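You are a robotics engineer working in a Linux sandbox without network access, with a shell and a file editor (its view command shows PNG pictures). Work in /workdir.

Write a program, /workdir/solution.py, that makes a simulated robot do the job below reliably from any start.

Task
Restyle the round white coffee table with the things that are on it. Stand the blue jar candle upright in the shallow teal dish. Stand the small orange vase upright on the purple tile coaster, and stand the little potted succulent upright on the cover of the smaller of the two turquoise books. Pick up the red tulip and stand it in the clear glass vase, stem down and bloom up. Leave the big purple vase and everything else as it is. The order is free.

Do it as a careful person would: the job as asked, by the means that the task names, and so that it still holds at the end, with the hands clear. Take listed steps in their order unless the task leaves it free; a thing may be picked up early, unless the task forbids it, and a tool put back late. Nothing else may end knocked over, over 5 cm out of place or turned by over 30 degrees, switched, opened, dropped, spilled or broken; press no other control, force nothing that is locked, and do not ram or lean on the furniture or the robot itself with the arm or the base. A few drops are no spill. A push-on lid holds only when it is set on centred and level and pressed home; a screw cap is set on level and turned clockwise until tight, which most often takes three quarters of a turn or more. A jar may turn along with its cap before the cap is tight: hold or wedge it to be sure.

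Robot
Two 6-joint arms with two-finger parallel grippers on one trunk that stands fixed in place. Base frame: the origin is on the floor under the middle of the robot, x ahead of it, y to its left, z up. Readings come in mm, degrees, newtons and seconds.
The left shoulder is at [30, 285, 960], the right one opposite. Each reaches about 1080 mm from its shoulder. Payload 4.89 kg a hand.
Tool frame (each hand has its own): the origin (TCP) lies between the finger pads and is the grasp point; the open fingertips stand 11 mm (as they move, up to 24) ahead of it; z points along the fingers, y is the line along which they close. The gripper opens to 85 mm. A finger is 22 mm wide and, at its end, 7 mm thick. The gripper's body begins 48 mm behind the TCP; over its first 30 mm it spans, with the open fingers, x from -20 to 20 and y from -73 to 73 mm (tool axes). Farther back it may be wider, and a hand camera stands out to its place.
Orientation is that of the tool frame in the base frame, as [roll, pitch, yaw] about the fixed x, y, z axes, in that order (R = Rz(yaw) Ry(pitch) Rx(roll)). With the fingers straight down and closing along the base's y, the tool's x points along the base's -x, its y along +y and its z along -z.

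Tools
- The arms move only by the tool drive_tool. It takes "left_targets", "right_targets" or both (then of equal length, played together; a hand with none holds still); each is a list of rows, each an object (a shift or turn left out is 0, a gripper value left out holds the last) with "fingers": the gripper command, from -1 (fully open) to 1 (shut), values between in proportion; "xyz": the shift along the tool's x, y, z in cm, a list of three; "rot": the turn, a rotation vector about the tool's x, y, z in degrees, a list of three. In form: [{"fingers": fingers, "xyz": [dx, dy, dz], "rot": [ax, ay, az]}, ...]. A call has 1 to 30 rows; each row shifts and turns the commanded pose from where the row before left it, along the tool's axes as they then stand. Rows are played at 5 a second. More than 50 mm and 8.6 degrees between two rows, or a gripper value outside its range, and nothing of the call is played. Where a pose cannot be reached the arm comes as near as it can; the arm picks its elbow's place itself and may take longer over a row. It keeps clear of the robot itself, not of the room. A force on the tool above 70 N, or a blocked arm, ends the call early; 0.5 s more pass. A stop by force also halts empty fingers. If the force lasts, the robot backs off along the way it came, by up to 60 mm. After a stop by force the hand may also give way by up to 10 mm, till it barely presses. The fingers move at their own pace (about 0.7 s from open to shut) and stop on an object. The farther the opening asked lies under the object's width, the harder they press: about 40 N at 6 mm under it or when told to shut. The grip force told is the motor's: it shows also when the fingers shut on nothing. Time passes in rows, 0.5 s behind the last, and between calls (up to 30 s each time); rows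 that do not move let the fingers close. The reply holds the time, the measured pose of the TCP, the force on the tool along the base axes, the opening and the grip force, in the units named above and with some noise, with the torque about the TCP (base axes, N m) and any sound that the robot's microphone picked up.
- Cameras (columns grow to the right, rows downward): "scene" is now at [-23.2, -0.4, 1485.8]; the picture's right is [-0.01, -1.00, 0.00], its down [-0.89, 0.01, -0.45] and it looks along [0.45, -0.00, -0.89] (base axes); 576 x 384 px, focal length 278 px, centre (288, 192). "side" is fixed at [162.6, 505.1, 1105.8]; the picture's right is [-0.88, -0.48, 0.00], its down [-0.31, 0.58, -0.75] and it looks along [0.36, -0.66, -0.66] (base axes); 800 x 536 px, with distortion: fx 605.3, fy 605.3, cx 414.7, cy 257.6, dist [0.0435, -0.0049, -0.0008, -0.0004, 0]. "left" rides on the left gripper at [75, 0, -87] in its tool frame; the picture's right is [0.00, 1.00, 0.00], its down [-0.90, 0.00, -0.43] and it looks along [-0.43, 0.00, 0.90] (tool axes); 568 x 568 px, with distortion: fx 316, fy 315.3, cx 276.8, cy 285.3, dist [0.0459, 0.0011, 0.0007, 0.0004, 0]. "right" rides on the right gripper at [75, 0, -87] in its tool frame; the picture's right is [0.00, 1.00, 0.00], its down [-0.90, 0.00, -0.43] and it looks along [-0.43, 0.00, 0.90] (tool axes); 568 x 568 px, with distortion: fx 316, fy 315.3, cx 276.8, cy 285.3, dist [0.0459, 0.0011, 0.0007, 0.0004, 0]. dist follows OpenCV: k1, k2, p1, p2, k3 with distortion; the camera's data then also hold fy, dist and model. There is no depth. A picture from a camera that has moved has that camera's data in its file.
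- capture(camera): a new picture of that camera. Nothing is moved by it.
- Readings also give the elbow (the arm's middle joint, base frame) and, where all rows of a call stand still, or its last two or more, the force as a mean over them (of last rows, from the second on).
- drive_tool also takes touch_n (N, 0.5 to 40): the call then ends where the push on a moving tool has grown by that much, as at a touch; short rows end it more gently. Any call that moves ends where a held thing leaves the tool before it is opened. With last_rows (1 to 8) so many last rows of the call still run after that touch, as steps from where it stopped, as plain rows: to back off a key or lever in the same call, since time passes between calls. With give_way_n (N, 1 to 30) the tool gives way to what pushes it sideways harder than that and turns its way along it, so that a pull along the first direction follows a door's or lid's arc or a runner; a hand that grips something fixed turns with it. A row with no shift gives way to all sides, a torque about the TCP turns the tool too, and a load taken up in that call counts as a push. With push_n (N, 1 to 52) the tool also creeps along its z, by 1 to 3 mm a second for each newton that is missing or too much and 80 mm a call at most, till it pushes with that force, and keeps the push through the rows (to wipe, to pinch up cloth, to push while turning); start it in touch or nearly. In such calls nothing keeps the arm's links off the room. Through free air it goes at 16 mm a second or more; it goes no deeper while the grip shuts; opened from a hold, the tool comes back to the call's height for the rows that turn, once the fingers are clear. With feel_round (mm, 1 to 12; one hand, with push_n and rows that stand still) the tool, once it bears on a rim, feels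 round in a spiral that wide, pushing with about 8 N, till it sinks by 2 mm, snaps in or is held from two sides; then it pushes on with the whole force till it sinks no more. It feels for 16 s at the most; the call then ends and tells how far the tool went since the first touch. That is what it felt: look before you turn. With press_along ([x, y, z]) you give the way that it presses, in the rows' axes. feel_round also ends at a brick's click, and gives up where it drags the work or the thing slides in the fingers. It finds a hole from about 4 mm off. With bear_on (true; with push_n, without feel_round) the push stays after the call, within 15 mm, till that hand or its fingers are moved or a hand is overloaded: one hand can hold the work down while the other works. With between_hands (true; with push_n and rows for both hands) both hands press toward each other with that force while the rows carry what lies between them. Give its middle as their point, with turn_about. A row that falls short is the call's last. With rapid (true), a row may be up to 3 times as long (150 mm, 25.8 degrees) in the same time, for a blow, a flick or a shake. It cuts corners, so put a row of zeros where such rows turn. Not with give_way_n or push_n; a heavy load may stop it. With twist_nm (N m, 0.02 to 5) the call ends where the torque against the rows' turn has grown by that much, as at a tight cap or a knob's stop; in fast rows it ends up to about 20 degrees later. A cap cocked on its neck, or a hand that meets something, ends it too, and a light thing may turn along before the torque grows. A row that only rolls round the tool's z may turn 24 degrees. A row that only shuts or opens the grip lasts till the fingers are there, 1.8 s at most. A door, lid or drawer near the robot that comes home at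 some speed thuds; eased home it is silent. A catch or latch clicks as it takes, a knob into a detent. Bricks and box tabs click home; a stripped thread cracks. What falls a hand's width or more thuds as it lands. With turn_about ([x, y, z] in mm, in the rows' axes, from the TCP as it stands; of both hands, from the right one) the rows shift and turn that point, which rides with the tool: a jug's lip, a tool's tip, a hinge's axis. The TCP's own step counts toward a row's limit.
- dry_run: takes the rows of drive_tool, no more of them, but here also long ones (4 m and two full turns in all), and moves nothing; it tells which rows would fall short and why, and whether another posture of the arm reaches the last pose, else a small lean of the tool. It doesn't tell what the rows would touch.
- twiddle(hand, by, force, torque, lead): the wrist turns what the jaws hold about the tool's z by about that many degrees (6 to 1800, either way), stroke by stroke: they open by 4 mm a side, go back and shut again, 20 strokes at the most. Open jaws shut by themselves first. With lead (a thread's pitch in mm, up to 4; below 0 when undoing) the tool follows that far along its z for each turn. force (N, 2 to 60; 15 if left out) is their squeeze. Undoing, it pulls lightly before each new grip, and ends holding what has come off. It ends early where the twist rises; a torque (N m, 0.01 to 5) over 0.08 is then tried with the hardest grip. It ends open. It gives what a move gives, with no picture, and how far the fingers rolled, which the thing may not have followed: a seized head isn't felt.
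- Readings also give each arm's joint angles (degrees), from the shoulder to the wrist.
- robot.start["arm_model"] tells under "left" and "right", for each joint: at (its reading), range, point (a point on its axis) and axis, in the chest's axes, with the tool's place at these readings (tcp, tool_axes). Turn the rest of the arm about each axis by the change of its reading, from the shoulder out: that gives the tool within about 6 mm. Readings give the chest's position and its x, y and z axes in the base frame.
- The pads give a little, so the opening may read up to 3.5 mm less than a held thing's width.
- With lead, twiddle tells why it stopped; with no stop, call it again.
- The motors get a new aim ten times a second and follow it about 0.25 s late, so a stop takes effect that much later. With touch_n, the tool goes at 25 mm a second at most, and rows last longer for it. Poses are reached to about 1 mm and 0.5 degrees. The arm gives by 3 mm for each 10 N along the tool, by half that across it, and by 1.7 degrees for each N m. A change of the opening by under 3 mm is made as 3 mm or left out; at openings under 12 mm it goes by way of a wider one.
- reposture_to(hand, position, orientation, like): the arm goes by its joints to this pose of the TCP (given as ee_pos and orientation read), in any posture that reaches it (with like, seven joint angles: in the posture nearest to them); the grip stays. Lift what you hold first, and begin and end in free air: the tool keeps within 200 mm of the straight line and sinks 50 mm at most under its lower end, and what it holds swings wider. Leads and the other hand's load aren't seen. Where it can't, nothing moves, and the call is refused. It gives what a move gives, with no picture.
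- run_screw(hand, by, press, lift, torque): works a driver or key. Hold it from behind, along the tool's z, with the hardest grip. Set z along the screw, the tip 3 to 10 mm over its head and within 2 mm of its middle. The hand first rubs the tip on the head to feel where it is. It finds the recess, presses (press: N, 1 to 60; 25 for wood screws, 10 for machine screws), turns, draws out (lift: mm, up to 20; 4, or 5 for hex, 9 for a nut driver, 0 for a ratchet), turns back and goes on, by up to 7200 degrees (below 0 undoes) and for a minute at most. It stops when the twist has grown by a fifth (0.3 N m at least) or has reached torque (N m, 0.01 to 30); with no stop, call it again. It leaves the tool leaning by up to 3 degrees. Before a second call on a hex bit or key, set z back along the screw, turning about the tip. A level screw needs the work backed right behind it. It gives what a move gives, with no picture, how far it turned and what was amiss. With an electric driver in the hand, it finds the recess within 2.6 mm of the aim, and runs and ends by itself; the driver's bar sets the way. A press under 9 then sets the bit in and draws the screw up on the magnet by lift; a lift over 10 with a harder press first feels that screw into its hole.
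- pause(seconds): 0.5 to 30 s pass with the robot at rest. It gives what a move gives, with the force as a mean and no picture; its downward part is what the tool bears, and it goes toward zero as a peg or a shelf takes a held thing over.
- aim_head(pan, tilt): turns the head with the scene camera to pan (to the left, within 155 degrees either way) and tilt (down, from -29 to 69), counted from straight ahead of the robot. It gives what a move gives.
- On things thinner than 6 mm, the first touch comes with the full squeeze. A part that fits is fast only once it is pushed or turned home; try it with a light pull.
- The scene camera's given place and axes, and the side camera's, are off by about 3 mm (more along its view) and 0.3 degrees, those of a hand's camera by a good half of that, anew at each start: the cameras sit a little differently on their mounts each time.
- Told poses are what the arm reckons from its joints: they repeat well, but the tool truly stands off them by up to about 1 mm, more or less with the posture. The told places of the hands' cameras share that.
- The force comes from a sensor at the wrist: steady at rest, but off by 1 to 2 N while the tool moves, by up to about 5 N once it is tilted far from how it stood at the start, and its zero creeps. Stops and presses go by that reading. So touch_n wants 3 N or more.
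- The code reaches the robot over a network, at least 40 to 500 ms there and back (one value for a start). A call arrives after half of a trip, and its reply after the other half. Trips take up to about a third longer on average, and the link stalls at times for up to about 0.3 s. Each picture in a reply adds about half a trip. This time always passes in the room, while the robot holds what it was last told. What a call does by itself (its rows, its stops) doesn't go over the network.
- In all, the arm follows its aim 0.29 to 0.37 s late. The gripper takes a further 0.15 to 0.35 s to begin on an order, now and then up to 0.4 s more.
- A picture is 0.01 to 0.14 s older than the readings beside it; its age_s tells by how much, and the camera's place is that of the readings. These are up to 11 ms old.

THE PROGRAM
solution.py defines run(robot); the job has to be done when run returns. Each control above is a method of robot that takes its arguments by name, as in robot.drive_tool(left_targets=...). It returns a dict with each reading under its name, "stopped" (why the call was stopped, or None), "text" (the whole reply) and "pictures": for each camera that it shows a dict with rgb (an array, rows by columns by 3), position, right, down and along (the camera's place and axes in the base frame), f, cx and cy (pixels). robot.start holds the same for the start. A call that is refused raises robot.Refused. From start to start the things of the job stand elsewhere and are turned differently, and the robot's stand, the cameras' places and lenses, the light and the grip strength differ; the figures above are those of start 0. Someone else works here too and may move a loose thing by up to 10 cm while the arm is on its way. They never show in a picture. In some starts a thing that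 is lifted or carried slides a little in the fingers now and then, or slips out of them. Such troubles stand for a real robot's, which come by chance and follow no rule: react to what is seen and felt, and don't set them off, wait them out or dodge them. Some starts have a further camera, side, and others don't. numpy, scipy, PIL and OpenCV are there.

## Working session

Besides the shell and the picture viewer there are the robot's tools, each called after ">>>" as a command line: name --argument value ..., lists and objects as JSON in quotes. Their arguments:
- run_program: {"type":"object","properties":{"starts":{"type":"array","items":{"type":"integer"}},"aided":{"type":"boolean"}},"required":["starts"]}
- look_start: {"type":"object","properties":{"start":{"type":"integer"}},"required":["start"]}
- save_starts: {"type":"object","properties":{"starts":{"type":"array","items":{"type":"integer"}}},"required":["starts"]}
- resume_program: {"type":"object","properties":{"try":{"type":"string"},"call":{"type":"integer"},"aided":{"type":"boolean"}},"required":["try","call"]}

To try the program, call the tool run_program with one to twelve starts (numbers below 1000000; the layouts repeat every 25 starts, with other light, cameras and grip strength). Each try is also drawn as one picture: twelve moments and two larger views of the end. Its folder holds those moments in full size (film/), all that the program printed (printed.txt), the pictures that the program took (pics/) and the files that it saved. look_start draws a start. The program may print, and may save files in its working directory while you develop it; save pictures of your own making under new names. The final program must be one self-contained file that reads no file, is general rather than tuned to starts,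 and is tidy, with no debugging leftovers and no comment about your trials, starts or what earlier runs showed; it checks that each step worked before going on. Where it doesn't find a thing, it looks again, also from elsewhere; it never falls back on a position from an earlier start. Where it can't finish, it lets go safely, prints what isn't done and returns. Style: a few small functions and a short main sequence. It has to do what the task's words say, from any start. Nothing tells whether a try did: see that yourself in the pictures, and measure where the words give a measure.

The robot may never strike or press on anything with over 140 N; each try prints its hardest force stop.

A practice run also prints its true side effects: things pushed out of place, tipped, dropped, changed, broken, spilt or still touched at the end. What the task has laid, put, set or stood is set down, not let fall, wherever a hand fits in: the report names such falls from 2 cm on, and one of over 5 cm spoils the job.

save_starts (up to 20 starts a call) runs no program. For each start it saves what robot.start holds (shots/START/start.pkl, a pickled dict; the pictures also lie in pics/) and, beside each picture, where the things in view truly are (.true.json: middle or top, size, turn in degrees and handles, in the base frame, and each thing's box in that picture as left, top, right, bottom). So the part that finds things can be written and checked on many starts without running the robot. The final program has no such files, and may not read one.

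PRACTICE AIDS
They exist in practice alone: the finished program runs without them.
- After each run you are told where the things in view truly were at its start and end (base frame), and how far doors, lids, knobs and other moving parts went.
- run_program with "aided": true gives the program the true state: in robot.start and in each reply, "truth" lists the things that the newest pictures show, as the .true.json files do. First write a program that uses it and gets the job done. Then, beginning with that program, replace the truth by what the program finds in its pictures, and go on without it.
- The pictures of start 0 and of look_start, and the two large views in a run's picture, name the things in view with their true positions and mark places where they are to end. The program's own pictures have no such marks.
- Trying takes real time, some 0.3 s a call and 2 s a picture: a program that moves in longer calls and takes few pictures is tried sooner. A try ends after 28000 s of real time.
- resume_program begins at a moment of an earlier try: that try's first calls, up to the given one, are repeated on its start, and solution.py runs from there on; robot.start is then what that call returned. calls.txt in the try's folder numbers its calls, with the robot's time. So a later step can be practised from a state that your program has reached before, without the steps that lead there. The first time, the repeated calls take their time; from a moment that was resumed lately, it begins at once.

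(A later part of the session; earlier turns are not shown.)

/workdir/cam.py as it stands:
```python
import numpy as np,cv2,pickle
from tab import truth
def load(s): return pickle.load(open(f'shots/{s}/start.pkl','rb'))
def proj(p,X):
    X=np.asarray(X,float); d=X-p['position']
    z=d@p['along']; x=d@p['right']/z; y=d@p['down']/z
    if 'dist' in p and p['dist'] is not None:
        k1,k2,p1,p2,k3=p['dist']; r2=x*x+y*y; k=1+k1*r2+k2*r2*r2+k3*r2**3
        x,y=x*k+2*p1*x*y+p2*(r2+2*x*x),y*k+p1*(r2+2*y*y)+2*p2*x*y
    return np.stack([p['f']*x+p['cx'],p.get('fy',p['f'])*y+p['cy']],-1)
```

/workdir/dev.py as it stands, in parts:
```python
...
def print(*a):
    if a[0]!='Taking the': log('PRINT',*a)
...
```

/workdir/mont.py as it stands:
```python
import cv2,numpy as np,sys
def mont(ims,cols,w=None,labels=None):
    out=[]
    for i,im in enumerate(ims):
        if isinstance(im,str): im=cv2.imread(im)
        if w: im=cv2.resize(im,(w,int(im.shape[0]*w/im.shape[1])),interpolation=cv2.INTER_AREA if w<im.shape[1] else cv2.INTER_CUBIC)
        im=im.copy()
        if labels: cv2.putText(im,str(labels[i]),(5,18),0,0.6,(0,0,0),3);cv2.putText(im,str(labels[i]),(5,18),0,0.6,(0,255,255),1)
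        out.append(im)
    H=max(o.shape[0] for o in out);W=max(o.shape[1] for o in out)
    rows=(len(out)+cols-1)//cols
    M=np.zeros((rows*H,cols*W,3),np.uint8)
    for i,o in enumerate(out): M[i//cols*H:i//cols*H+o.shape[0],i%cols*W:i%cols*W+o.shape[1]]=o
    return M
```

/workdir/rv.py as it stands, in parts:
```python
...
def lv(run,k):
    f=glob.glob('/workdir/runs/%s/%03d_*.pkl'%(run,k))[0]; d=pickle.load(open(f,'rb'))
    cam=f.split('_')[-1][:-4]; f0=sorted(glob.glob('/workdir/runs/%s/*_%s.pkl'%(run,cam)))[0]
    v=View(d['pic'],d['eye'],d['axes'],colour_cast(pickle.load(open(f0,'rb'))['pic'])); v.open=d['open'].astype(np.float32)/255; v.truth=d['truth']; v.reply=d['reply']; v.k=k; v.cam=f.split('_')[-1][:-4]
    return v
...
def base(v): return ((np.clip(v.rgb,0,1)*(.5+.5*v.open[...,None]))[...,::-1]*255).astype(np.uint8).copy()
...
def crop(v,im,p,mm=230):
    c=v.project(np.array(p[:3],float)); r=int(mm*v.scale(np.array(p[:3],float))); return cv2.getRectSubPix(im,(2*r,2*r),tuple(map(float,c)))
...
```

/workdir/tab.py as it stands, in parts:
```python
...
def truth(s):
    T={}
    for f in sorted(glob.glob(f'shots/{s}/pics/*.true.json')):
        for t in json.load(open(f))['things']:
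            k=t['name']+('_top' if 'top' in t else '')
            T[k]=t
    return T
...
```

```bash
cd /workdir && python3 sm.py '020_*' && grep -v '^    fit' runs/020_start77/log.txt | cut -c1-200 | sed -n 1,200p
```

```text
== runs/020_start77
S3 [oran>coas l45] S19 [cand>dish l30] #53the held thing left the tool; the commanded p !Trouble: it slipped out of the jaws fit27:candle,s0.59,e2LYING S29 !Trouble: there is no room to take it or to set it down fit30:candle,s0.59,e2LYING S32 !Trouble: there is no room to take it or to set it down fit33:candle,s0.59,e2LYING S35 [succ>book r45] hold43:slid3,s0.55,e10 hold46:slid0,s0.55,e9 fit49:candle,s0.55,e2LYING S51 [tuli>glas r55] fit65:candle,s0.59,e3LYING S67 !Trouble: there is no room to take it or to set it down fit68:candle,s0.58,e3LYING S70 !Trouble: there is no room to take it or to set it down fit71:candle,s0.59,e3LYING S73 !Trouble: there is no room to take it or to set it down fit74:candle,s0.59,e3LYING S76 !Not done: candle END real 584 cpu 102
== runs/020_start78
S3 [oran>coas l45] S19 [cand>dish l30] hold30:slid6,s0.30,e7 S35 [succ>book r45] S51 [tuli>glas r55] S67 !All four things stand in their places. END real 489 cpu 65
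== runs/020_start79
S3 [oran>coas l45] S19 [cand>dish l30] S35 [succ>book r45] [succ>book r45] S55 [tuli>glas r55] fit69:glass,s0.18,e3 S71 !All four things stand in their places. END real 502 cpu 70
== runs/020_start82
S3 [oran>coas l45] S19 [cand>dish l30] S35 [succ>book r35] S51 [tuli>glas r55] S67 !All four things stand in their places. END real 505 cpu 65
== runs/020_start86
S3 [oran>coas l35] hold8:slid23,s0.65,e3 !Trouble: it has slid too far in the jaws S13 [oran>coas l35] S29 [cand>dish l30] #77the held thing left the tool; the commanded p !Trouble: it slipped out of the jaws S39 [cand>dish l15] hold44:slid21,s0.64,e1 !Trouble: it has slid too far in the jaws S49 [cand>dish l-15] S65 [succ>book r45] S81 [tuli>glas r55] S97 !All four things stand in their places. END real 609 cpu 91
== runs/020_start88
S3 [oran>coas l35] S19 [cand>dish l30] S35 [succ>book r45] S51 [tuli>glas r55] S67 !All four things stand in their places. END real 487 cpu 64
== runs/020_start89
S3 [oran>coas l45] S19 [cand>dish l30] hold30:slid0,s0.23,e2 S35 [succ>book r35] S51 [tuli>glas r55] S67 !All four things stand in their places. END real 450 cpu 65
== runs/020_start90
S3 [oran>coas l45] S19 [cand>dish l30] hold30:slid0,s0.29,e3 S35 [succ>book r45] S51 [tuli>glas r55] S67 !All four things stand in their places. END real 444 cpu 65
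== runs/020_start92
S3 [oran>coas l45] S19 [cand>dish r30] [cand>dish r30] hold35:slid0,s0.20,e1 S40 [succ>book r45] S56 [tuli>glas r55] S72 !All four things stand in their places. END real 504 cpu 65
== runs/020_start93
S3 [oran>coas l45] S19 [cand>dish l30] S35 [succ>book r45] S51 [tuli>glas r55] fit62:glass,s0.16,e4 S67 !All four things stand in their places. END real 445 cpu 65
== runs/020_start94
S3 [oran>coas l45] S19 [cand>dish l30] S35 [succ>book r45] S51 [tuli>glas r55] S67 !All four things stand in their places. END real 470 cpu 65
== runs/020_start96
S3 [oran>coas l45] S19 [cand>dish l30] S35 [succ>book r45] S51 [tuli>glas r55] fit62:glass,s0.18,e1 S67 !All four things stand in their places. END real 462 cpu 64
  #1 3.50 l [450.6 401.2 899.7 -54.9  27. ] F [0.5, 0.2, 0.7] w 85.20 
  #2 6.00 r [ 449.9 -398.9  900.3   55.    27.2] F [0.5, 0.0, -0.8] w 85.20 
SURVEY t 6.00 pic 3 cpu 14 missing [] done [] 
CHOOSE orange vase coaster left (8, 45, 2, 46) [0. 0. 0.] [846.8 133.2 500.  -10.   45. ] [613.  314.1 460.   20.   45. ]
  #6 23.60 l [781.4 141.8 623.3 -10.1  44.6] F [0.4, 0.8, 3.0] w 85.20 
  #7 jaws 85 -> 85.20 0.20 [0.2, 0.7, 2.8]
  #9 28.10 l [784.9 142.6 563.7 -10.1  45.2] F [0.0, 0.4, 3.9] w 85.20 
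  #11 31.10 l [814.4 137.  531.9 -10.1  45.2] F [0.3, 0.3, 2.9] w 85.20 
  #13 34.60 l [845.6 132.6 499.3 -10.1  44.7] F [-0.3, 1.2, 3.5] w 85.20 
  #15 jaws 0 -> 83.20 29.70 [-0.8, 0.5, 3.4]
  #16 39.50 l [844.7 131.7 539.9 -10.1  44.7] F [0.4, 0.8, 1.3] w 83.20 
    hold orange vase [8, 9, 10] slid 1.49 [845.7 131.5 541.3   0.5   0.   -0. ] 0.54 err [-4.3  0.5 -0.7] tilt 1
  #20 44.30 l [613.5 313.2 519.9  20.1  45.1] F [0.0, 0.8, 1.8] w 82.00 
    hold orange vase [11, 12, 13] slid 2.35 [612.3 312.8 521.7   0.4  -0.4  30.2] 0.51 err [-5.7 -1.2 -0.3] tilt 0
  #24 46.60 l [619.9 315.7 519.7  20.1  44.4] F [-0.6, 0.2, 1.6] w 82.00 
  #25 49.40 l [619.4 316.1 471.5  20.1  45. ] F [0.2, 0.9, 2.2] w 82.00 
  #26 52.20 l [619.2 315.7 460.4  20.1  45. ] F [-0.3, 1.1, 3.5] w 82.00 STOP stopped in row 11 (left hand): the force on the tool changed by as much as 
    hold orange vase [14, 15, 16] slid 2.00 [619.  315.6 463.9   0.3  -0.3  30.3] 0.44 err [-5.  -1.4  1.9] tilt 0
  #31 jaws 85 -> 85.20 0.00 [-0.7, 1.0, 3.8]
  #32 59.20 l [589.4 305.3 491.9  20.1  45. ] F [-0.2, 1.0, 4.9] w 85.20 
  #33 60.50 l [559.6 293.  524.3  20.1  44.9] F [-0.6, 1.1, 4.6] w 85.20 
  #34 61.80 l [558.9 294.5 584.4  20.   44.7] F [-0.3, 0.9, 3.6] w 85.20 
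  #35 64.90 l [448.6 398.9 898.9 -54.9  27.4] F [0.4, -0.2, 0.2] w 85.20 
SURVEY t 64.90 pic 19 cpu 8 missing [] done ['orange vase'] 
CHOOSE candle dish left (4, 30, 0, 56) [0. 0. 0.] [ 569.7    6.5  458.  -130.    30. ] [ 564.5  140.3  464.  -130.    30. ]
  #39 76.30 l [ 597.3   41.8  594.5 -130.1   30.2] F [-0.7, 0.8, -1.6] w 85.20 
  #40 jaws 85 -> 85.20 0.10 [-1.3, 1.0, -1.5]
  #42 80.70 l [ 600.4   39.4  535.9 -130.    29.9] F [-0.7, 0.1, -1.2] w 85.20 
  #44 83.60 l [ 584.9   21.7  496.6 -130.    29.9] F [-0.5, -0.1, -1.3] w 85.20 
  #46 87.00 l [ 570.6    4.3  458.6 -130.    29.9] F [-0.4, -0.3, -1.0] w 85.20 
  #48 jaws 0 -> 74.40 29.50 [-1.1, -0.9, -0.3]
  #49 90.90 l [ 571.3    3.9  498.7 -130.    30.2] F [0.1, -0.7, -5.5] w 74.40 
    hold candle [24, 25, 26] slid 0.00 [571.    3.4 484.4  -0.1  -0.    0.1] 0.52 err [-0.   0.4 -0.6] tilt 0
  #53 94.30 l [ 565.9  101.2  542.6 -127.8   30.2] F [-0.4, -0.9, -1.0] w 15.60 STOP stopped in row 6 (left hand): the held thing left the tool; the commanded p
PRINT Trouble: it slipped out of the jaws
  #55 jaws 85 -> 85.20 0.10 [-0.2, -0.7, -1.8]
  #56 100.30 l [ 579.7  119.   581.4 -127.8   30.2] F [-0.6, -0.5, -1.8] w 85.20 
  #57 101.60 l [ 593.8  137.5  620.2 -127.8   30.5] F [-0.4, -0.6, -1.7] w 85.20 
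  #58 103.10 l [ 594.3  136.8  680.  -127.7   30. ] F [-0.1, 0.2, -1.9] w 85.20 
  #59 106.10 l [450.  400.2 898.9 -55.   27.3] F [0.0, -0.2, 0.4] w 85.20 
SURVEY t 106.10 pic 29 cpu 9 missing [] done ['orange vase'] 
PRINT Trouble: there is no room to take it or to set it down
SURVEY t 106.10 pic 32 cpu 8 missing [] done ['orange vase'] 
PRINT Trouble: there is no room to take it or to set it down
SURVEY t 106.10 pic 35 cpu 8 missing [] done ['orange vase'] 
CHOOSE succulent book right (8, 45, 0, 55) [-25. -20.   0.] [ 728.3 -231.7  457.   120.    45. ] [829.9 132.1 509.   10.   45. ]
  #69 136.50 r [ 758.3 -287.8  579.4  120.2   45.1] F [-0.5, -2.7, -2.1] w 85.20 
  #70 jaws 85 -> 85.20 0.10 [-0.6, -2.9, -2.0]
  #72 141.10 r [ 763.9 -292.5  520.9  120.    45. ] F [0.0, -2.9, -2.2] w 85.20 
  #74 143.90 r [ 748.9 -264.7  488.6  120.    44.8] F [-0.4, -2.9, -1.9] w 85.20 
  #76 147.40 r [ 732.2 -239.   457.2  120.    44.8] F [-0.4, -2.7, -2.0] w 85.20 
  #78 jaws 0 -> 82.00 29.50 [-0.3, -2.0, -2.1]
  #79 151.40 r [ 732.9 -237.7  496.4  119.8   45.3] F [-0.7, -2.8, -5.5] w 82.00 
    hold succulent [40, 41, 42] slid 3.05 [ 732.9 -237.7  496.6   -0.     0.4   -0. ] 0.49 err [ 1.9 -3.7  2.6] tilt 0
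  #83 159.70 r [830.  131.6 568.    9.6  45. ] F [0.0, 1.3, -2.0] w 80.80 
    hold succulent [43, 44, 45] slid 3.10 [ 827.6  131.2  566.4   -0.1   -0.  -110.3] 0.55 err [-8.4 -0.8  4.4] tilt 2 BIG
  #87 162.50 r [831.5 131.2 567.9  10.1  45.4] F [0.0, 1.3, -2.0] w 80.80 
  #88 165.30 r [831.2 130.7 520.8  10.1  45.1] F [0.3, 1.4, -2.1] w 80.80 
  #89 167.70 r [831.5 130.7 513.6  10.1  44.9] F [0.7, 1.5, -1.2] w 80.80 STOP stopped in row 9 (right hand): the force on the tool changed by as much as 
    hold succulent [46, 47, 48] slid 0.00 [ 829.2  130.3  512.1   -0.1   -0.2 -109.8] 0.55 err [-7.8 -0.7  4.1] tilt 2
  #94 jaws 85 -> 85.20 0.20 [0.3, 1.4, 0.9]
  #95 174.50 r [800.2 124.7 545.3  10.2  45.1] F [0.4, 1.4, 0.7] w 85.20 
  #96 175.80 r [769.  119.6 577.2  10.2  45.1] F [0.1, 1.3, 0.8] w 85.20 
  #97 177.30 r [769.1 119.5 637.4  10.2  44.6] F [0.5, 1.1, 0.9] w 85.20 
  #98 182.20 r [ 450.2 -399.7  899.1   54.9   27.2] F [0.3, -0.3, -0.7] w 85.20 
SURVEY t 182.20 pic 51 cpu 8 missing [] done ['orange vase', 'succulent'] 
CHOOSE tulip glass right (4, 55, 6, 276) [0. 0. 0.] [453.5 -74.5 432.1 -97.9 -32. ] [ 611.3 -197.2  690.  -100.    55. ]
  #102 196.10 r [ 446.6 -122.4  568.4  -98.   -31.9] F [0.5, -1.3, -0.7] w 85.20 
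  #103 jaws 24 -> 24.00 0.10 [0.4, -1.4, -0.7]
  #105 201.70 r [ 448.7 -121.1  508.3  -98.   -32.1] F [0.4, -1.3, -1.1] w 24.00 
  #107 204.80 r [453.3 -98.1 471.3 -97.6 -32.1] F [0.1, -1.5, -1.0] w 24.00 
  #109 208.50 r [455.5 -74.3 431.4 -98.  -32. ] F [0.0, -1.2, -0.9] w 24.00 
  #111 jaws 0 -> 6.80 29.30 [0.1, -1.3, -1.3]
  #112 211.90 r [455.2 -74.7 471.4 -98.1 -32. ] F [0.3, -1.2, -2.0] w 6.80 
    hold tulip [56, 57, 58] slid 4.29 [468.6  22.2 465.3 -89.5  -3.5 171.8] 0.43 err [ 2.7 -0.3 -7.1] tilt 10
  #116 218.70 r [ 633.  -202.5  944.5  -99.8   27.6] F [-0.6, 1.2, 0.9] w 6.80 
    hold tulip [59, 60, 61] slid 0.00 [ 639.8 -158.8  857.1  -29.9   -2.   166.9] 0.40 err [ 1.1 -8.3 -0.5] tilt 52
  #120 222.20 r [ 633.2 -203.3  945.  -100.4   57.6] F [-1.8, 2.1, 2.7] w 6.80 
  #122 233.50 r [ 634.  -204.4  702.   -99.9   57.4] F [-1.5, 2.0, 2.9] w 6.80 
  #123 235.70 r [ 634.  -204.2  693.7  -99.9   57.4] F [-1.5, 1.7, 4.9] w 6.80 STOP stopped in row 8 (right hand): the force on the tool changed by as much as 
    hold tulip [62, 63, 64] slid 0.00 [ 632.9 -209.2  595.9   -0.1    0.2  166.2] 0.37 err [ 1.2 -7.6  3.8] tilt 81
  #128 jaws 85 -> 85.20 0.00 [-1.7, 1.9, 3.4]
  #129 242.40 r [ 640.8 -166.9  718.  -100.    57.4] F [-1.7, 1.8, 2.7] w 85.20 
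  #130 243.80 r [ 645.9 -129.7  741.9  -99.9   57.3] F [-1.7, 1.4, 2.8] w 85.20 
  #131 245.30 r [ 647.4 -129.7  802.2  -99.9   57.3] F [-1.7, 1.9, 2.6] w 85.20 
  #132 250.60 r [ 450.2 -399.2  901.9   55.    26.7] F [0.4, -0.6, -0.7] w 85.20 
SURVEY t 250.60 pic 67 cpu 7 missing [] done ['orange vase', 'succulent', 'tulip'] [ 630.4 -282.3  725.9   25.     9.5    0. ]
PRINT Trouble: there is no room to take it or to set it down
SURVEY t 250.60 pic 70 cpu 6 missing [] done ['orange vase', 'succulent', 'tulip'] [ 630.  -281.9  724.8   31.     4.3    0. ]
PRINT Trouble: there is no room to take it or to set it down
SURVEY t 250.60 pic 73 cpu 7 missing [] done ['orange vase', 'succulent', 'tulip'] [ 630.2 -282.   725.2   27.8    6.9    0. ]
PRINT Trouble: there is no room to take it or to set it down
SURVEY t 250.60 pic 76 cpu 7 missing [] done ['orange vase', 'succulent', 'tulip'] [ 629.9 -281.7  724.6   32.5    5.     0. ]
PRINT Not done: candle
END real 584 cpu 102
```

View /workdir/runs/020_start77/film.png

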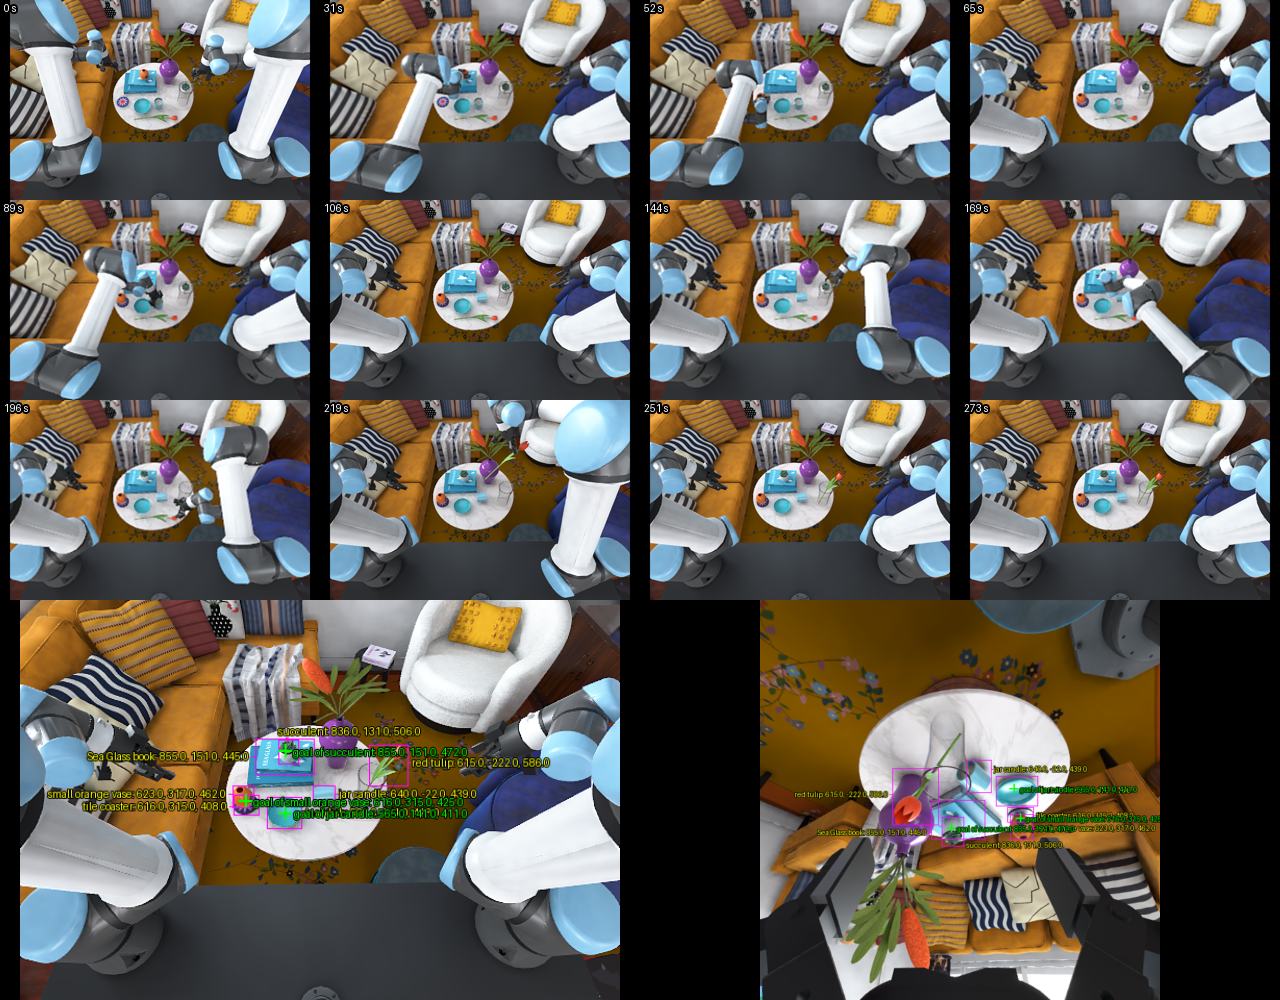

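```bash
cd /workdir && cat t6.py; cat t8.py; cat rv.py; cat slip.py; cat sl.py; python3 sl.py '019_*' | cut -c1-420
```

```text
from rv import *
for run,k,name in (('017_start54',27,'succulent'),('017_start65',23,'succulent'),('017_start61',10,'orange vase'),('016_start52',10,'orange vase'),('016_start61',10,'orange vase')):
    sc=Scene(); sc.at=at(run,k)
    if run<'017': sc.at[name][2:4]=446,-64
    print(run,sc.at[name])
    for hand in SIDE:
      o=[]
      for g in GRIPS[name]+[(0,75,0,50)]:
        p=grip_poses(name,sc.at[name],g,headings(sc.at[name]))
        for q in unwound(hand,p):
            if abs(q[4])>70: continue
            best=[]
            for a in APPROACH+[(0,40)]:
                r=shifted(q,*a); balls=np.array(HAND_BALLS+FINGER_BALLS,float); arm,m=arm_balls(hand,r)
                pts=np.vstack([r[:3]+balls[:,:3]@tool_axes(r),arm]); rad=np.r_[balls[:,3],[56]*8]
                best.append((m,'joint',a))
                for n in sc.at:
                    if n!=name:
                        d=distance(pts,sc.shape(n))-rad; best.append((d.min(),'%s/%d'%(n[:5],d.argmin()),a[0]))
            b=min(best); o.append('p%d y%.0f:%.0f %s@%s'%(q[4],q[3],b[0],b[1],b[2]))
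      print('   ',hand,' | '.join(o))
# planning after someone has moved the target by 50..100 mm
from t3 import *
import copy
rng=np.random.default_rng(int(sys.argv[1])); names=sys.argv[2:] or GOALS; R={}
def gap(sc,n):
    if n=='tulip': pts=placed(np.vstack([strand(STEM,12),[[0,0,150]]]+[strand(l,3) for l in LEAVES]),sc.at[n]); r=np.r_[[4]*12,20,[8]*6]
    else: pts=sc.at[n][None,:3]; r=43
    B=[p[:6]+[0,1e4] for o in sc.at if o not in (n,'table')+(('book','big book') if n=='orange vase' else ()) for p in sc.shape(o) if p[6]<600]
    g=(distance(pts,B)-r).min()
    return min(g,(sc.inside('book' if n=='orange vase' else 'table',pts)-(0 if n=='tulip' else 20)).min())
for s in range(int(sys.argv[1]),25,2):
    sc=mkscene(s)
    for n in GOALS:
        p0=sc.at[n].copy()
        for k in range(4 if n in names else 0):
            for _ in range(50):
                sc.at[n]=p0+np.r_[heading(np.array(rng.uniform(0,360)))*rng.uniform(50,100),0,0,0]
                if gap(sc,n)>15: break
            else: continue
            res='FAIL'
            for tr in (0,2,5):
                t=Transfer(None,sc,n,tr)
                try: t.choose(); res='try%d%s'%(tr,' relay'*(t.goal=='table')); break
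                except Trouble: pass
            R.setdefault(n,[]).append(res)
            if res=='FAIL': print(s,n,sc.at[n][:2]-p0[:2],'gap %.0f'%gap(sc,n),end=' | ')
        sc.at[n]=np.r_[sc.seat(GOALS[n])+THINGS[n][0]*UP,0,0,0]
print()
from collections import Counter
for n in R: print(n,dict(Counter(R[n])))
exec(''.join(open(f'/workdir/src/{n}.py').read() for n in ('10_head','20_plan','40_vision','42_bot','45_scene','50_task')))
import pickle,glob,time,sys
from mont import mont
np.set_printoptions(suppress=True,precision=1,linewidth=200)
NAMES={'orange vase':'small orange vase','candle':'jar candle','succulent':'succulent','dish':'teal dish','coaster':'tile coaster','glass':'glass vase','purple vase':'purple vase','book':'Sea Glass book','big book':'Coastal Houses book','tulip':'red tulip'}
def lv(run,k):
    f=glob.glob('/workdir/runs/%s/%03d_*.pkl'%(run,k))[0]; d=pickle.load(open(f,'rb'))
    cam=f.split('_')[-1][:-4]; f0=sorted(glob.glob('/workdir/runs/%s/*_%s.pkl'%(run,cam)))[0]
    v=View(d['pic'],d['eye'],d['axes'],colour_cast(pickle.load(open(f0,'rb'))['pic'])); v.open=d['open'].astype(np.float32)/255; v.truth=d['truth']; v.reply=d['reply']; v.k=k; v.cam=f.split('_')[-1][:-4]
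    return v
def at(run,k):
    fs=[f for f in sorted(glob.glob('/workdir/runs/%s/*_scene_at.pk'%run)) if int(f.split('/')[-1][:3])<=k]
    return pickle.load(open(fs[-1],'rb'))
def base(v): return ((np.clip(v.rgb,0,1)*(.5+.5*v.open[...,None]))[...,::-1]*255).astype(np.uint8).copy()
def draw(v,name,pose,im=None,col=(0,255,0)):
    if im is None: im=base(v)
    for kind,c,w,pts in MODELS[name]:
        px=v.project(placed(pts,np.array(pose,float)[None])); px=px[0] if kind=='dots' else outline(px)[0][0]
        for q in px:
            if abs(q).max()<2000: cv2.circle(im,tuple((q*16).astype(int)),20,col,-1,cv2.LINE_AA,4)
    return im
import re
def fitof(run,k):
    for l in open('/workdir/runs/%s/log.txt'%run):
        m=re.match(r'    (?:fit|hold) (.*?) \[([\d, ]+)\].*?\[(.*?)\]',l)
        if m and k in eval('[%s]'%m[2]): yield m[1],np.array(m[3].split(),float)
def crop(v,im,p,mm=230):
    c=v.project(np.array(p[:3],float)); r=int(mm*v.scale(np.array(p[:3],float))); return cv2.getRectSubPix(im,(2*r,2*r),tuple(map(float,c)))
def draw2(v,name,pose,im,col,z=1):
    for kind,c,w,pts in MODELS[name]:
        px=v.project(placed(pts,np.array(pose,float)[None])); px=px[0] if kind=='dots' else outline(px)[0][0]
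        for q in px[::2]:
            if abs(q).max()<2000: cv2.circle(im,tuple((((q+.5)*z-.5)*16).astype(int)),24,col,-1,cv2.LINE_AA,4)
def show(run,k,held,mm=230,fits=None):
    v=lv(run,k); F=fits or list(fitof(run,k)); p=F[0][1]; z=1 if v.cam==held else max(1,round(210/(mm*v.scale(p[:3]))))
    im=cv2.resize(base(v),None,fx=z,fy=z,interpolation=cv2.INTER_CUBIC)
    for (n,q),col in zip(F,[(255,0,255),(255,255,0),(0,255,0)]*9): draw2(v,n,q,im,col,z)
    if v.cam!=held:
        r=int(mm*z*v.scale(p[:3])); im=cv2.getRectSubPix(im,(2*r,2*r),tuple(map(float,np.clip(v.project(p[:3])*z,0,568*z))))
    return im
# practice only: open the jaws once somewhere on the way of each thing in SLIP; only things in DO are handled
_carry=Transfer.carry; _slipped=set()
def _cy(self,pose):
    if self.name in _slipped or self.name not in SLIP: return _carry(self,pose)
    _slipped.add(self.name); rng=np.random.default_rng(int(abs(pose[:2]).sum()*10)); move=self.move
    def part(path,step,**o):
        f=rng.uniform(.15,.95); move(path[:int(41*f)],step); log('TIP',self.name,f,self.arms.pose(self.hand))
        self.arms.set_jaws(self.hand,85 if self.name in POTS else 30); self.arms.pause(3); self.hold=None; raise Trouble('staged slip')
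    self.move=part
    try: _carry(self,pose)
    finally: self.move=move
Transfer.carry=_cy
_done=Scene.done
Scene.done=lambda s,n: n not in DO or _done(s,n)
TRIES=4
import sys,glob,re
for d in [r for a in sys.argv[1:] for r in sorted(glob.glob('runs/'+a))]:
    print('==',d); on=False; seen=set()
    for l in open(d+'/log.txt'):
        l=re.sub(' +',' ',l.strip()); on|=l.startswith('TIP')
        if not on or l.startswith(('#','END')) and not ('STOP' in l and 'changed by' not in l): continue
        if l.startswith('SURVEY'): l=re.sub(r' t \S+| cpu \d+| done.*','',l)
        if l.startswith(('fit','hold')):
            m=re.search(r'err \[(.*?)\] tilt (\d+)',l)
            if m and not('NOTF' in l or 'BIG' in l or 'LYING' in l): continue
        if l.startswith('CHOOSE'): l=l[:l.index(')')+1]
        k=re.sub(r'[-\d., ]+','',l)
        if k in seen and not l.startswith(('TIP','CHOOSE')): continue
        seen.add(k); print('  ',l[:140])
== runs/019_start52
   TIP orange vase 0.78 [645.4 295. 519. 16.1 45.3]
   PRINT Trouble: staged slip
   SURVEY pic 13 missing []
   CHOOSE orange vase coaster left (6, 35, 3, 47)
   CHOOSE candle dish left (4, 30, 0, 56)
   TIP candle 0.41 [ 570.2 28.1 526.9 -127.8 30.2]
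   CHOOSE candle dish left (4, 15, 0, 55)
   CHOOSE succulent book right (8, 45, 0, 55)
   TIP succulent 0.58 [686.8 -86.1 686.8 28.2 45.2]
   SOUND ['heard: thud']
   CHOOSE succulent book left (5, 35, 0, 57)
   PRINT All four things stand in their places.
== runs/019_start53
   TIP orange vase 0.26 [706.4 202.3 551.5 -0.6 45.1]
   PRINT Trouble: staged slip
   fit orange vase [11, 12, 13] [614.2 211.1 445.4 -64. 0. 133.1] 0.60 err [0.2 4.1 3.4] tilt 111 LYING
   SURVEY pic 13 missing []
   CHOOSE orange vase coaster left (6, 35, 3, 47)
   CHOOSE orange vase coaster left (6, 35, 3, 47)
   fit orange vase [31, 32, 33] [530.2 264.7 461.1 -64. 0. 329.7] 0.61 err [1.2 5.7 8.1] tilt 119 BIG LYING
   CHOOSE orange vase coaster left (-6, 20, 1, 50)
   CHOOSE candle dish left (4, 30, 0, 56)
   TIP candle 0.75 [516.7 74.5 541.3 -69.5 29.9]
   fit candle [57, 58, 59] [518.2 -14.1 442.1 -88. 0. 194.9] 0.51 err [0.2 1.9 3.1] tilt 89 LYING
   PRINT Trouble: there is no room to take it or to set it down
   CHOOSE succulent book right (8, 45, 0, 55)
   TIP succulent 0.62 [650.3 -57.8 687.7 14.5 44.9]
   SOUND ['heard: thud']
   fit succulent [73, 74, 75] [657.1 -76.5 465.2 -79. 0. 32.4] 0.42 err [ 11.1 -18.5 11.2] tilt 0 BIG LYING
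   CHOOSE succulent book left (8, 45, 0, 55)
   CHOOSE succulent book left (0, 20, 0, 60)
   CHOOSE succulent book left (0, 20, 0, 60)
   CHOOSE orange vase coaster left (8, 45, 2, 46)
   CHOOSE orange vase coaster left (-6, 20, 1, 50)
   PRINT Not done: orange vase, candle
== runs/019_start54
   TIP orange vase 0.65 [ 712.8 252.4 530.9 -117. 45.2]
   PRINT Trouble: staged slip
   fit orange vase [16, 17, 18] [699.9 210.6 453.4 -64. 0. 207.2] 0.55 err [0.9 3.6 2.4] tilt 49 LYING
   SURVEY pic 18 missing []
   CHOOSE orange vase coaster left (6, -45, -2, 46)
   CHOOSE candle dish left (4, 30, 0, 56)
   PRINT Trouble: it has slid too far in the jaws
   CHOOSE candle dish left (4, 15, 0, 55)
   TIP candle 0.32 [ 640.1 -47.1 509. -140.5 15. ]
   CHOOSE candle dish left (0, -15, 0, 55)
   CHOOSE succulent book right (8, 45, 0, 55)
   TIP succulent 0.92 [798.7 52.4 581.4 2.9 45. ]
   fit succulent [78, 79, 80] [727.5 -49.2 447.7 -79. 0. 55.5] 0.58 err [2.5 1.8 1.7] tilt 79 LYING
   CHOOSE succulent book left (5, 35, 0, 57)
   PRINT All four things stand in their places.
== runs/019_start57
   TIP orange vase 0.79 [662.8 250.4 522.6 17.5 45.1]
   PRINT Trouble: staged slip
   fit orange vase [11, 12, 13] [676.6 187.7 449.3 -64. 0. 206.1] 0.58 err [0.6 0.7 2.3] tilt 63 LYING
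   SURVEY pic 13 missing []
   CHOOSE orange vase coaster left (6, -45, -2, 46)
   fit coaster [24, 25, 26] [628.9 268.4 408. 0. 0. 0. ] 0.08 err [ 0.9 -8.6 0. ] tilt 0 NOTFOUND
   CHOOSE candle dish left (4, 30, 0, 56)
   TIP candle 0.19 [ 585. -36. 515.6 -131. 30. ]
   CHOOSE candle dish left (4, 15, 0, 55)
   CHOOSE succulent book right (8, 45, 0, 55)
   TIP succulent 0.36 [ 704.6 -245.4 699.7 35.5 44.9]
   SOUND ['heard: thud']
   fit succulent [63, 64, 65] [ 764.5 -323.5 448.4 -79. 0. 228.6] 0.51 err [2.5 0.5 2.4] tilt 79 LYING
   CHOOSE succulent book right (8, 45, 0, 55)
   PRINT All four things stand in their places.
== runs/019_start61
   TIP orange vase 0.34 [ 728.8 232.3 539.2 -101. 35.2]
   PRINT Trouble: staged slip
   SURVEY pic 13 missing []
   CHOOSE orange vase coaster left (6, 35, 3, 47)
   CHOOSE candle dish left (4, 30, 0, 56)
   TIP candle 0.65 [630.3 38.4 517.7 -70. 30.1]
   CHOOSE candle dish left (4, 15, 0, 55)
   CHOOSE succulent book right (8, 45, 0, 55)
   TIP succulent 0.95 [780.2 104.7 576.3 1.4 44.5]
   CHOOSE succulent book left (8, 45, 0, 55)
   PRINT All four things stand in their places.
== runs/019_start64
   TIP orange vase 0.63 [661.5 230.3 522.4 -54.3 45.2]
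   PRINT Trouble: staged slip
   SURVEY pic 13 missing []
   CHOOSE orange vase coaster left (6, 35, 3, 47)
   CHOOSE candle dish left (4, 30, 0, 56)
   TIP candle 0.92 [576.2 84.5 541.2 -67.2 29.8]
   fit candle [37, 38, 39] [572. 97.9 429.9 -88. 0. 293.3] 0.40 err [ 18. -43.1 -26.1] tilt 68 BIG LYING
   PRINT Trouble: there is no room to take it or to set it down
   CHOOSE succulent book right (5, 35, 0, 57)
   CHOOSE succulent book right (5, 35, 0, 57)
   TIP succulent 0.67 [696.3 -28.9 658.8 10.9 35.5]
   SOUND ['heard: thud']
   fit succulent [58, 59, 60] [ 681.9 -100.1 450.3 -79. 0. 153.9] 0.52 err [-1.1 3.9 4.3] tilt 79 LYING
   PRINT Not done: candle, succulent
== runs/019_start65
   TIP orange vase 0.68 [ 631.3 260.2 528.8 -124.1 44.9]
   PRINT Trouble: staged slip
   fit orange vase [16, 17, 18] [610.2 181.8 446.2 -88. 0. 162.3] 0.63 err [-0.8 2.8 3.2] tilt 87 LYING
   SURVEY pic 18 missing []
   CHOOSE orange vase coaster left (6, 35, 3, 47)
   fit orange vase [19] [609.3 176.3 452.5 -88. 0. 159.4] 0.62 err [-1.7 -2.7 9.5] tilt 87 BIG LYING
   CHOOSE candle dish left (4, 30, 0, 56)
   TIP candle 0.50 [543.3 -1.1 523. -68.1 30. ]
   CHOOSE candle dish left (4, 15, 0, 55)
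   CHOOSE succulent book right (8, 45, 0, 55)
   TIP succulent 0.82 [672.4 41.4 608. 6.7 45. ]
   SOUND ['heard: thud']
   fit succulent [68, 69, 70] [599.3 -20.6 449. -79. 0. 128. ] 0.60 err [-2.7 2.4 3. ] tilt 79 LYING
   CHOOSE succulent book left (8, 45, 0, 55)
   PRINT All four things stand in their places.
== runs/019_start67
   TIP orange vase 0.73 [651.2 166.3 518.5 6.2 45.3]
   PRINT Trouble: staged slip
   fit orange vase [11, 12, 13] [666.1 92.5 444.4 -88. 0. 193.1] 0.62 err [1.1 2.5 0.4] tilt 87 LYING
   SURVEY pic 13 missing []
   PRINT Trouble: there is no room to take it or to set it down
   CHOOSE candle dish right (4, 15, 0, 55)
   TIP candle 0.88 [ 575.7 -24.9 535.5 -112.1 15.2]
   fit candle [27, 28, 29] [570.8 34.3 446.2 -88. 0. 11.4] 0.59 err [-0.2 1.3 1.2] tilt 89 LYING
   CHOOSE succulent book right (8, 45, 0, 55)
   TIP succulent 0.50 [ 687.4 -209.7 685.9 18.8 45.2]
   SOUND ['heard: thud']
   fit succulent [43, 44, 45] [ 702.2 -259.9 444.3 -79. 0. 196. ] 0.43 err [ 5.2 0.1 -1.7] tilt 79 LYING
   PRINT Not done: orange vase, candle, succulent
```

```bash
cd /workdir && cat t3.py; cat ly.py; cat tab.py; ls runs/019_start54 | head -8; ls runs/019_start54 | grep -v pk; cat runs/019_start54/printed.txt | head
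```

```text
exec(open('solution.py').read())
import sys,time
from cam import truth
np.set_printoptions(suppress=True,precision=0,linewidth=200)
NAMES={'orange vase':'small orange vase','candle':'jar candle','succulent':'succulent','dish':'teal dish','coaster':'tile coaster','glass':'glass vase','purple vase':'purple vase','book':'Sea Glass book','big book':'Coastal Houses book','tulip':'red tulip'}
def mkscene(s):
    T=truth(s); sc=Scene(); P=np.array(T['purple vase']['centre'],float); sc.at['table']=np.r_[P[:2]+[-114,138],402,0,0,0]
    for n,tn in NAMES.items():
        t=T.get(tn) or T.get(tn+'_top')
        if n=='big book': sc.at[n]=np.r_[P[:2]+[-30,261],419,0,0,-88]; continue
        sc.at[n]=np.r_[t['centre'],-87*(n=='tulip'),0,t['yaw']-98*(n=='tulip')].astype(float)
    sc.at['tulip'][:3]=placed(np.array([[-11.,0,0]]),sc.at['tulip'])[0]
    return sc
if __name__=='__main__':
  for s in range(int(sys.argv[1]),25,2):
    sc=mkscene(s); o=[]
    todo=list(GOALS)
    while todo:
        n=todo.pop(0)
        t=Transfer(None,sc,n,0); t0=time.time()
        try:
            t.choose(); h=t.hand; B=sc.obstacles(h,n)
            c1=min(clearance(h,shifted(t.pick,*a),B) for a in APPROACH); c2=min(clearance(h,shifted(t.place,*a),B) for a in APPROACH)
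            find_path(h,lookout(h),shifted(t.pick,*APPROACH[0]),sc.obstacles(h))
            ax=tool_axes(t.pick); t.hold=(ax@(sc.at[n][:3]-t.pick[:3]),ax@turn_of(sc.at[n]))
            class A:
                def pose(s,h): return shifted(t.pick,up=40)
            t.arms=A(); P=[]; t.move=lambda p,s:P.append(p); t.carry(glance(n,t.standing(t.spot(t.offset),t.place[3])))
            sc.at[n]=np.r_[t.spot(t.offset)+THINGS[n][0]*UP,0,0,0]
            if t.goal=='table' and len(o)<6: todo.insert(0,n); o.append('RELAY')
            if n=='tulip': sc.at['bloom']=sc.at.pop(n)+[60,0,150,0,0,0]
            find_path(h,shifted(t.place,*APPROACH[0]),lookout(h),sc.obstacles(h))
            o.append('%s p%d y%.0f>%.0f c%.0f/%.0f z%.0f%s %.0fs'%(h[0],t.grip[1],t.pick[3],t.place[3],c1,c2,P[0][:,2].max(),' o%.0f'%length(t.offset) if t.offset.any() else '',time.time()-t0))
        except Trouble as e: o.append('TROUBLE %s %s'%(n,e))
    print(s,' | '.join(o))
from rv import *
C=[('016_start52',10,'orange vase'),('016_start53',10,'orange vase'),('016_start53',19,'orange vase'),('016_start61',10,'orange vase'),('016_start63',10,'candle'),('017_start52',15,'orange vase'),('017_start53',10,'orange vase'),('017_start53',27,'orange vase'),('017_start54',27,'succulent'),('017_start57',10,'orange vase'),('017_start61',10,'orange vase'),('017_start64',23,'succulent'),('017_start65',23,'succulent'),('017_start67',10,'orange vase')]
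for run,k,name in C[int(sys.argv[1])::2]:
    sc=Scene(); sc.at=at(run,3); V=[lv(run,k-j) for j in (2,1,0)]; T=V[-1].truth[NAMES[name]]; o=[]
    for ly in (False,True):
        p,s=sc.fit(name,V,sc.at['table'],350,ly); o.append('s%.2f e%s tilt%.0f yaw%.0f'%(s,(p[:3]-T['centre']).round(),p[3],p[5]))
    print(run,k,name[:4],'true tilt',T['tilt'],'|',' | '.join(o),'| was',at(run,k)[name][5].round())
import json,glob,pickle,numpy as np
def truth(s):
    T={}
    for f in sorted(glob.glob(f'shots/{s}/pics/*.true.json')):
        for t in json.load(open(f))['things']:
            k=t['name']+('_top' if 'top' in t else '')
            T[k]=t
    return T
if __name__=='__main__':
    names=set()
    for s in range(40): names|=set(truth(s))
    for n in sorted(names):
        print(n)
        for s in list(range(27)):
            t=truth(s).get(n)
            if t: print('  ',s,t.get('centre',t.get('top')),t['size'],t['yaw'],t.get('tilt'),t.get('foot_top_z'))
            else: print('  ',s,None)
    for s in range(40):
        st=pickle.load(open(f'shots/{s}/start.pkl','rb'))
        print(s,st['left_ee_pos'],st['right_ee_pos'],st['chest position'],st['head pan, tilt'],[(c,p['rgb'].shape[:2],p['f']) for c,p in st['pictures'].items()], st['pictures']['side']['position'] if 'side' in st['pictures'] else None)
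001_scene.pkl
002_left.pkl
003_right.pkl
003_scene_at.pk
004_left.pkl
005_left.pkl
006_scene.pkl
007_left.pkl
calls.txt
film
film.png
log.txt
pics
printed.txt
solution.py
```

```bash
cd /workdir && awk '/^TIP orange/,/CHOOSE candle/' runs/019_start54/log.txt | cut -c1-190; awk '/^TIP orange/,/CHOOSE candle/' runs/019_start57/log.txt | cut -c1-190
```

```text
TIP orange vase 0.65 [ 712.8  252.4  530.9 -117.    45.2]
  #30 jaws 85 -> 85.30 0.00 [-0.8, -1.4, -0.2]
PRINT Trouble: staged slip
  #32 jaws 85 -> 85.30 0.10 [-0.8, -1.4, -0.3]
  #33 62.60 l [ 727.4  280.8  562.3 -117.1   44.8] F [-0.9, -1.4, -0.3] w 85.30 
  #34 64.00 l [ 742.1  308.9  593.4 -117.2   45.4] F [-1.3, -1.1, 0.2] w 85.30 
  #35 65.50 l [ 741.7  310.   654.1 -117.2   45.4] F [-1.4, -1.4, -0.1] w 85.30 
  #36 69.10 l [450.1 400.6 900.  -55.1  27. ] F [-0.2, -0.8, 0.4] w 85.30 
    fit orange vase [16, 17, 18] [699.9 210.6 453.4 -64.    0.  207.2] 0.55 err [0.9 3.6 2.4] tilt 49  LYING
SURVEY t 69.10 pic 18 cpu 10 missing [] done ['tulip'] 
CHOOSE orange vase coaster left (6, -45, -2, 46) [0. 0. 0.] [698.7 213.  454.3 117.2  19. ] [641.7 274.9 460.  120.  -45. ]
  #40 86.10 l [711.9 186.6 598.6 117.1  18.8] F [0.0, -0.5, 0.1] w 85.30 
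  #41 jaws 85 -> 85.30 0.10 [0.1, -0.4, 0.1]
    fit orange vase [19] [698.3 207.1 453.4 -64.    0.  208.9] 0.50 err [-0.7  0.1  2.4] tilt 49  LYING
  #43 91.20 l [711.2 184.1 539.9 119.   19.2] F [-0.3, -0.1, 0.2] w 85.30 
    fit orange vase [20] [699.2 206.4 453.4 -64.    0.  213.3] 0.62 err [ 0.2 -0.6  2.4] tilt 49  LYING
  #45 94.90 l [705.4 196.  496.4 123.2  18.8] F [0.0, -0.1, 0.0] w 85.30 
    fit orange vase [21] [699.3 205.9 453.4 -64.    0.  215.3] 0.59 err [ 0.3 -1.1  2.4] tilt 49  LYING
  #47 99.30 l [698.  208.3 455.2 125.6  19.4] F [-0.1, -0.2, -0.2] w 85.30 
  #49 jaws 0 -> 82.90 26.90 [0.1, -0.5, 0.2]
  #50 103.20 l [697.3 208.1 495.4 125.6  19.3] F [-0.3, 0.1, -2.4] w 82.90 
    hold orange vase [23, 24, 25] slid 0.00 [ 698.8  206.1  493.2  -64.     0.  -144.8] 0.58 err [ 0.8 -0.9  2.2] tilt 49
  #54 108.20 l [642.1 276.  520.2 119.9 -44.9] F [-0.2, -0.9, -1.4] w 82.90 
    hold orange vase [26, 27, 28] slid 0.00 [ 643.6  273.4  521.5    0.2    0.5 -150.3] 0.62 err [-0.4  1.4  2.5] tilt 15
    fit coaster [26, 27, 28] [645.9 273.7 408.    0.    0.    0. ] 0.19 err [ 7.9 -1.3  0. ] tilt 0  
  #58 110.60 l [643.9 276.3 520.4 119.9 -44.7] F [-0.3, -1.0, -1.6] w 82.90 
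  #59 113.30 l [644.  275.9 472.7 120.3 -44.8] F [-0.6, -0.8, -0.9] w 82.90 
  #60 115.20 l [644.2 275.2 467.3 120.3 -44.6] F [-1.1, -0.6, 1.3] w 82.90 STOP stopped in row 6 (left hand): the force on the tool changed by as much as w
    hold orange vase [29, 30, 31] slid 0.00 [ 645.7  272.6  468.6   -0.1   -0.  -149.9] 0.60 err [-0.3  0.6  2.6] tilt 14
    fit coaster [29, 30, 31] [645.7 272.6 408.    0.    0.    0. ] 0.18 err [ 7.7 -2.4  0. ] tilt 0  
  #65 jaws 85 -> 85.30 0.00 [-1.1, -0.6, 0.8]
  #66 122.40 l [628.1 302.9 499.3 120.4 -44.7] F [-0.4, -1.2, 0.5] w 85.30 
  #67 123.70 l [612.  329.7 531.5 120.  -44.7] F [-0.3, -1.0, 0.7] w 85.30 
  #68 125.00 l [612.5 329.8 591.3 120.5 -44.6] F [-0.1, -0.6, 0.9] w 85.30 
  #69 131.50 l [449.8 399.4 899.9 -55.1  27. ] F [-0.1, -0.5, 0.7] w 85.30 
SURVEY t 131.50 pic 34 cpu 8 missing [] done ['orange vase', 'tulip'] 
CHOOSE candle dish left (4, 30, 0, 56) [0. 0. 0.] [644.  -93.3 458.  -60.   30. ] [634.  120.2 464.  -60.   30. ]
TIP orange vase 0.79 [662.8 250.4 522.6  17.5  45.1]
  #21 jaws 85 -> 85.10 0.00 [-2.0, 2.0, -0.3]
PRINT Trouble: staged slip
  #23 jaws 85 -> 85.10 0.10 [-2.0, 1.9, -0.4]
  #24 51.80 l [632.3 240.5 554.   17.5  45.1] F [-1.9, 2.1, -0.1] w 85.10 
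  #25 53.20 l [602.  231.5 587.   17.5  45.1] F [-2.0, 2.2, 0.1] w 85.10 
  #26 54.60 l [601.9 231.4 645.1  17.5  45. ] F [-1.9, 2.3, -0.1] w 85.10 
  #27 57.60 l [449.8 400.2 899.9 -54.8  27.3] F [-0.6, -1.0, 1.0] w 85.10 
    fit orange vase [11, 12, 13] [676.6 187.7 449.3 -64.    0.  206.1] 0.58 err [0.6 0.7 2.3] tilt 63  LYING
SURVEY t 57.60 pic 13 cpu 11 missing [] done ['tulip'] 
CHOOSE orange vase coaster left (6, -45, -2, 46) [0. 0. 0.] [675.4 190.1 450.2 116.1  19. ] [631.6 275.2 460.  120.  -45. ]
  #31 74.80 l [686.7 163.5 595.3 115.9  19.5] F [0.1, 1.6, -0.2] w 85.10 
  #32 jaws 85 -> 85.10 0.00 [0.0, 1.6, 0.0]
    fit orange vase [14] [675.9 186.8 449.3 -64.    0.  205.5] 0.61 err [-0.1 -0.2  2.3] tilt 63  LYING
  #34 80.10 l [687.8 163.  534.1 115.5  18.7] F [0.2, 1.0, 0.1] w 85.10 
    fit orange vase [15] [676.  186.3 449.3 -64.    0.  206.5] 0.69 err [-0.  -0.7  2.3] tilt 63  LYING
  #36 83.50 l [681.1 175.5 493.5 116.4  19.2] F [0.0, 0.7, 0.0] w 85.10 
    fit orange vase [16] [676.1 186.2 449.3 -64.    0.  206. ] 0.66 err [ 0.1 -0.8  2.3] tilt 63  LYING
  #38 87.50 l [674.8 188.3 450.3 116.   18.8] F [0.7, 1.1, 1.0] w 85.10 
  #40 jaws 0 -> 84.80 20.80 [0.9, 0.9, 1.2]
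  #41 90.90 l [675.2 187.7 489.8 115.9  18.7] F [0.2, 1.0, -2.4] w 84.80 
    hold orange vase [18, 19, 20] slid 1.70 [ 676.5  185.1  487.   -64.     0.4 -154. ] 0.54 err [0.5 0.1 1. ] tilt 64
  #45 95.90 l [630.5 277.5 521.1 120.  -45.3] F [-1.1, -1.7, -0.7] w 84.80 
    hold orange vase [21, 22, 23] slid 0.00 [ 632.4  274.2  522.5    0.     0.  -149.8] 0.58 err [-0.6  1.2  1.5] tilt 5
    fit coaster [21, 22, 23] [628.9 268.4 408.    0.    0.    0. ] 0.17 err [ 0.9 -8.6  0. ] tilt 0  
  #49 98.70 l [627.  270.8 520.1 120.  -45.3] F [-0.2, -1.2, -0.1] w 84.80 
  #50 101.50 l [626.8 271.8 472.9 120.1 -45.3] F [-1.2, -1.9, -0.1] w 84.80 
  #51 104.10 l [626.8 271.7 463.2 120.  -45.3] F [-0.9, -2.0, 2.5] w 84.80 STOP stopped in row 10 (left hand): the force on the tool changed by as much as 
    hold orange vase [24, 25, 26] slid 0.76 [ 629.   267.8  464.5    0.     0.2 -149.8] 0.57 err [-0.  -0.2  0.5] tilt 5
    fit coaster [24, 25, 26] [628.9 268.4 408.    0.    0.    0. ] 0.08 err [ 0.9 -8.6  0. ] tilt 0 NOTFOUND 
  #56 jaws 85 -> 85.10 0.10 [-1.4, -1.9, 1.8]
  #57 111.60 l [610.8 298.7 494.4 120.  -45.1] F [-1.0, -1.9, 1.4] w 85.10 
  #58 113.00 l [594.6 327.  527.  120.1 -45.3] F [-0.9, -2.1, 1.6] w 85.10 
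  #59 114.50 l [594.6 327.  586.1 120.1 -45.1] F [-0.8, -1.7, 1.0] w 85.10 
  #60 121.00 l [451.1 399.1 900.7 -55.1  27.1] F [-1.2, -1.3, 1.0] w 85.10 
SURVEY t 121.00 pic 29 cpu 8 missing [] done ['orange vase', 'tulip'] 
CHOOSE candle dish left (4, 30, 0, 56) [0. 0. 0.] [ 581.8  -50.9  458.  -130.    30. ] [ 613.    93.3  464.  -130.    30. ]
```

```bash
cd /workdir && cat > v1.py <<'E'
from rv import *
ims=[]
for run,ks in (('019_start53',(11,12,13,14,15,16)),('019_start53',(31,32,33,34,35,36)),('019_start54',(16,17,18,19,20,21)),('019_start65',(16,17,18,19,20,21))):
    for k in ks:
        v=lv(run,k); t=v.truth['small orange vase']; im=crop(v,base(v),t['centre'],75)
        im=cv2.resize(im,(220,220),interpolation=cv2.INTER_CUBIC); cv2.putText(im,'%s %d %s t%d'%(run[-2:],k,v.cam,t['tilt']),(3,14),0,.45,(0,255,0),1); ims.append(im)
cv2.imwrite('v/ly1.png',np.vstack([np.hstack(ims[i:i+6]) for i in range(0,len(ims),6)]))
print(t)
E
python3 v1.py
```

```text
{'name': 'small orange vase', 'centre': [611.0, 179.0, 443.0], 'size': [85.0, 85.0, 96.0], 'yaw': 168.0, 'tilt': 87, 'foot_top_z': [388.0, 497.0]}
```

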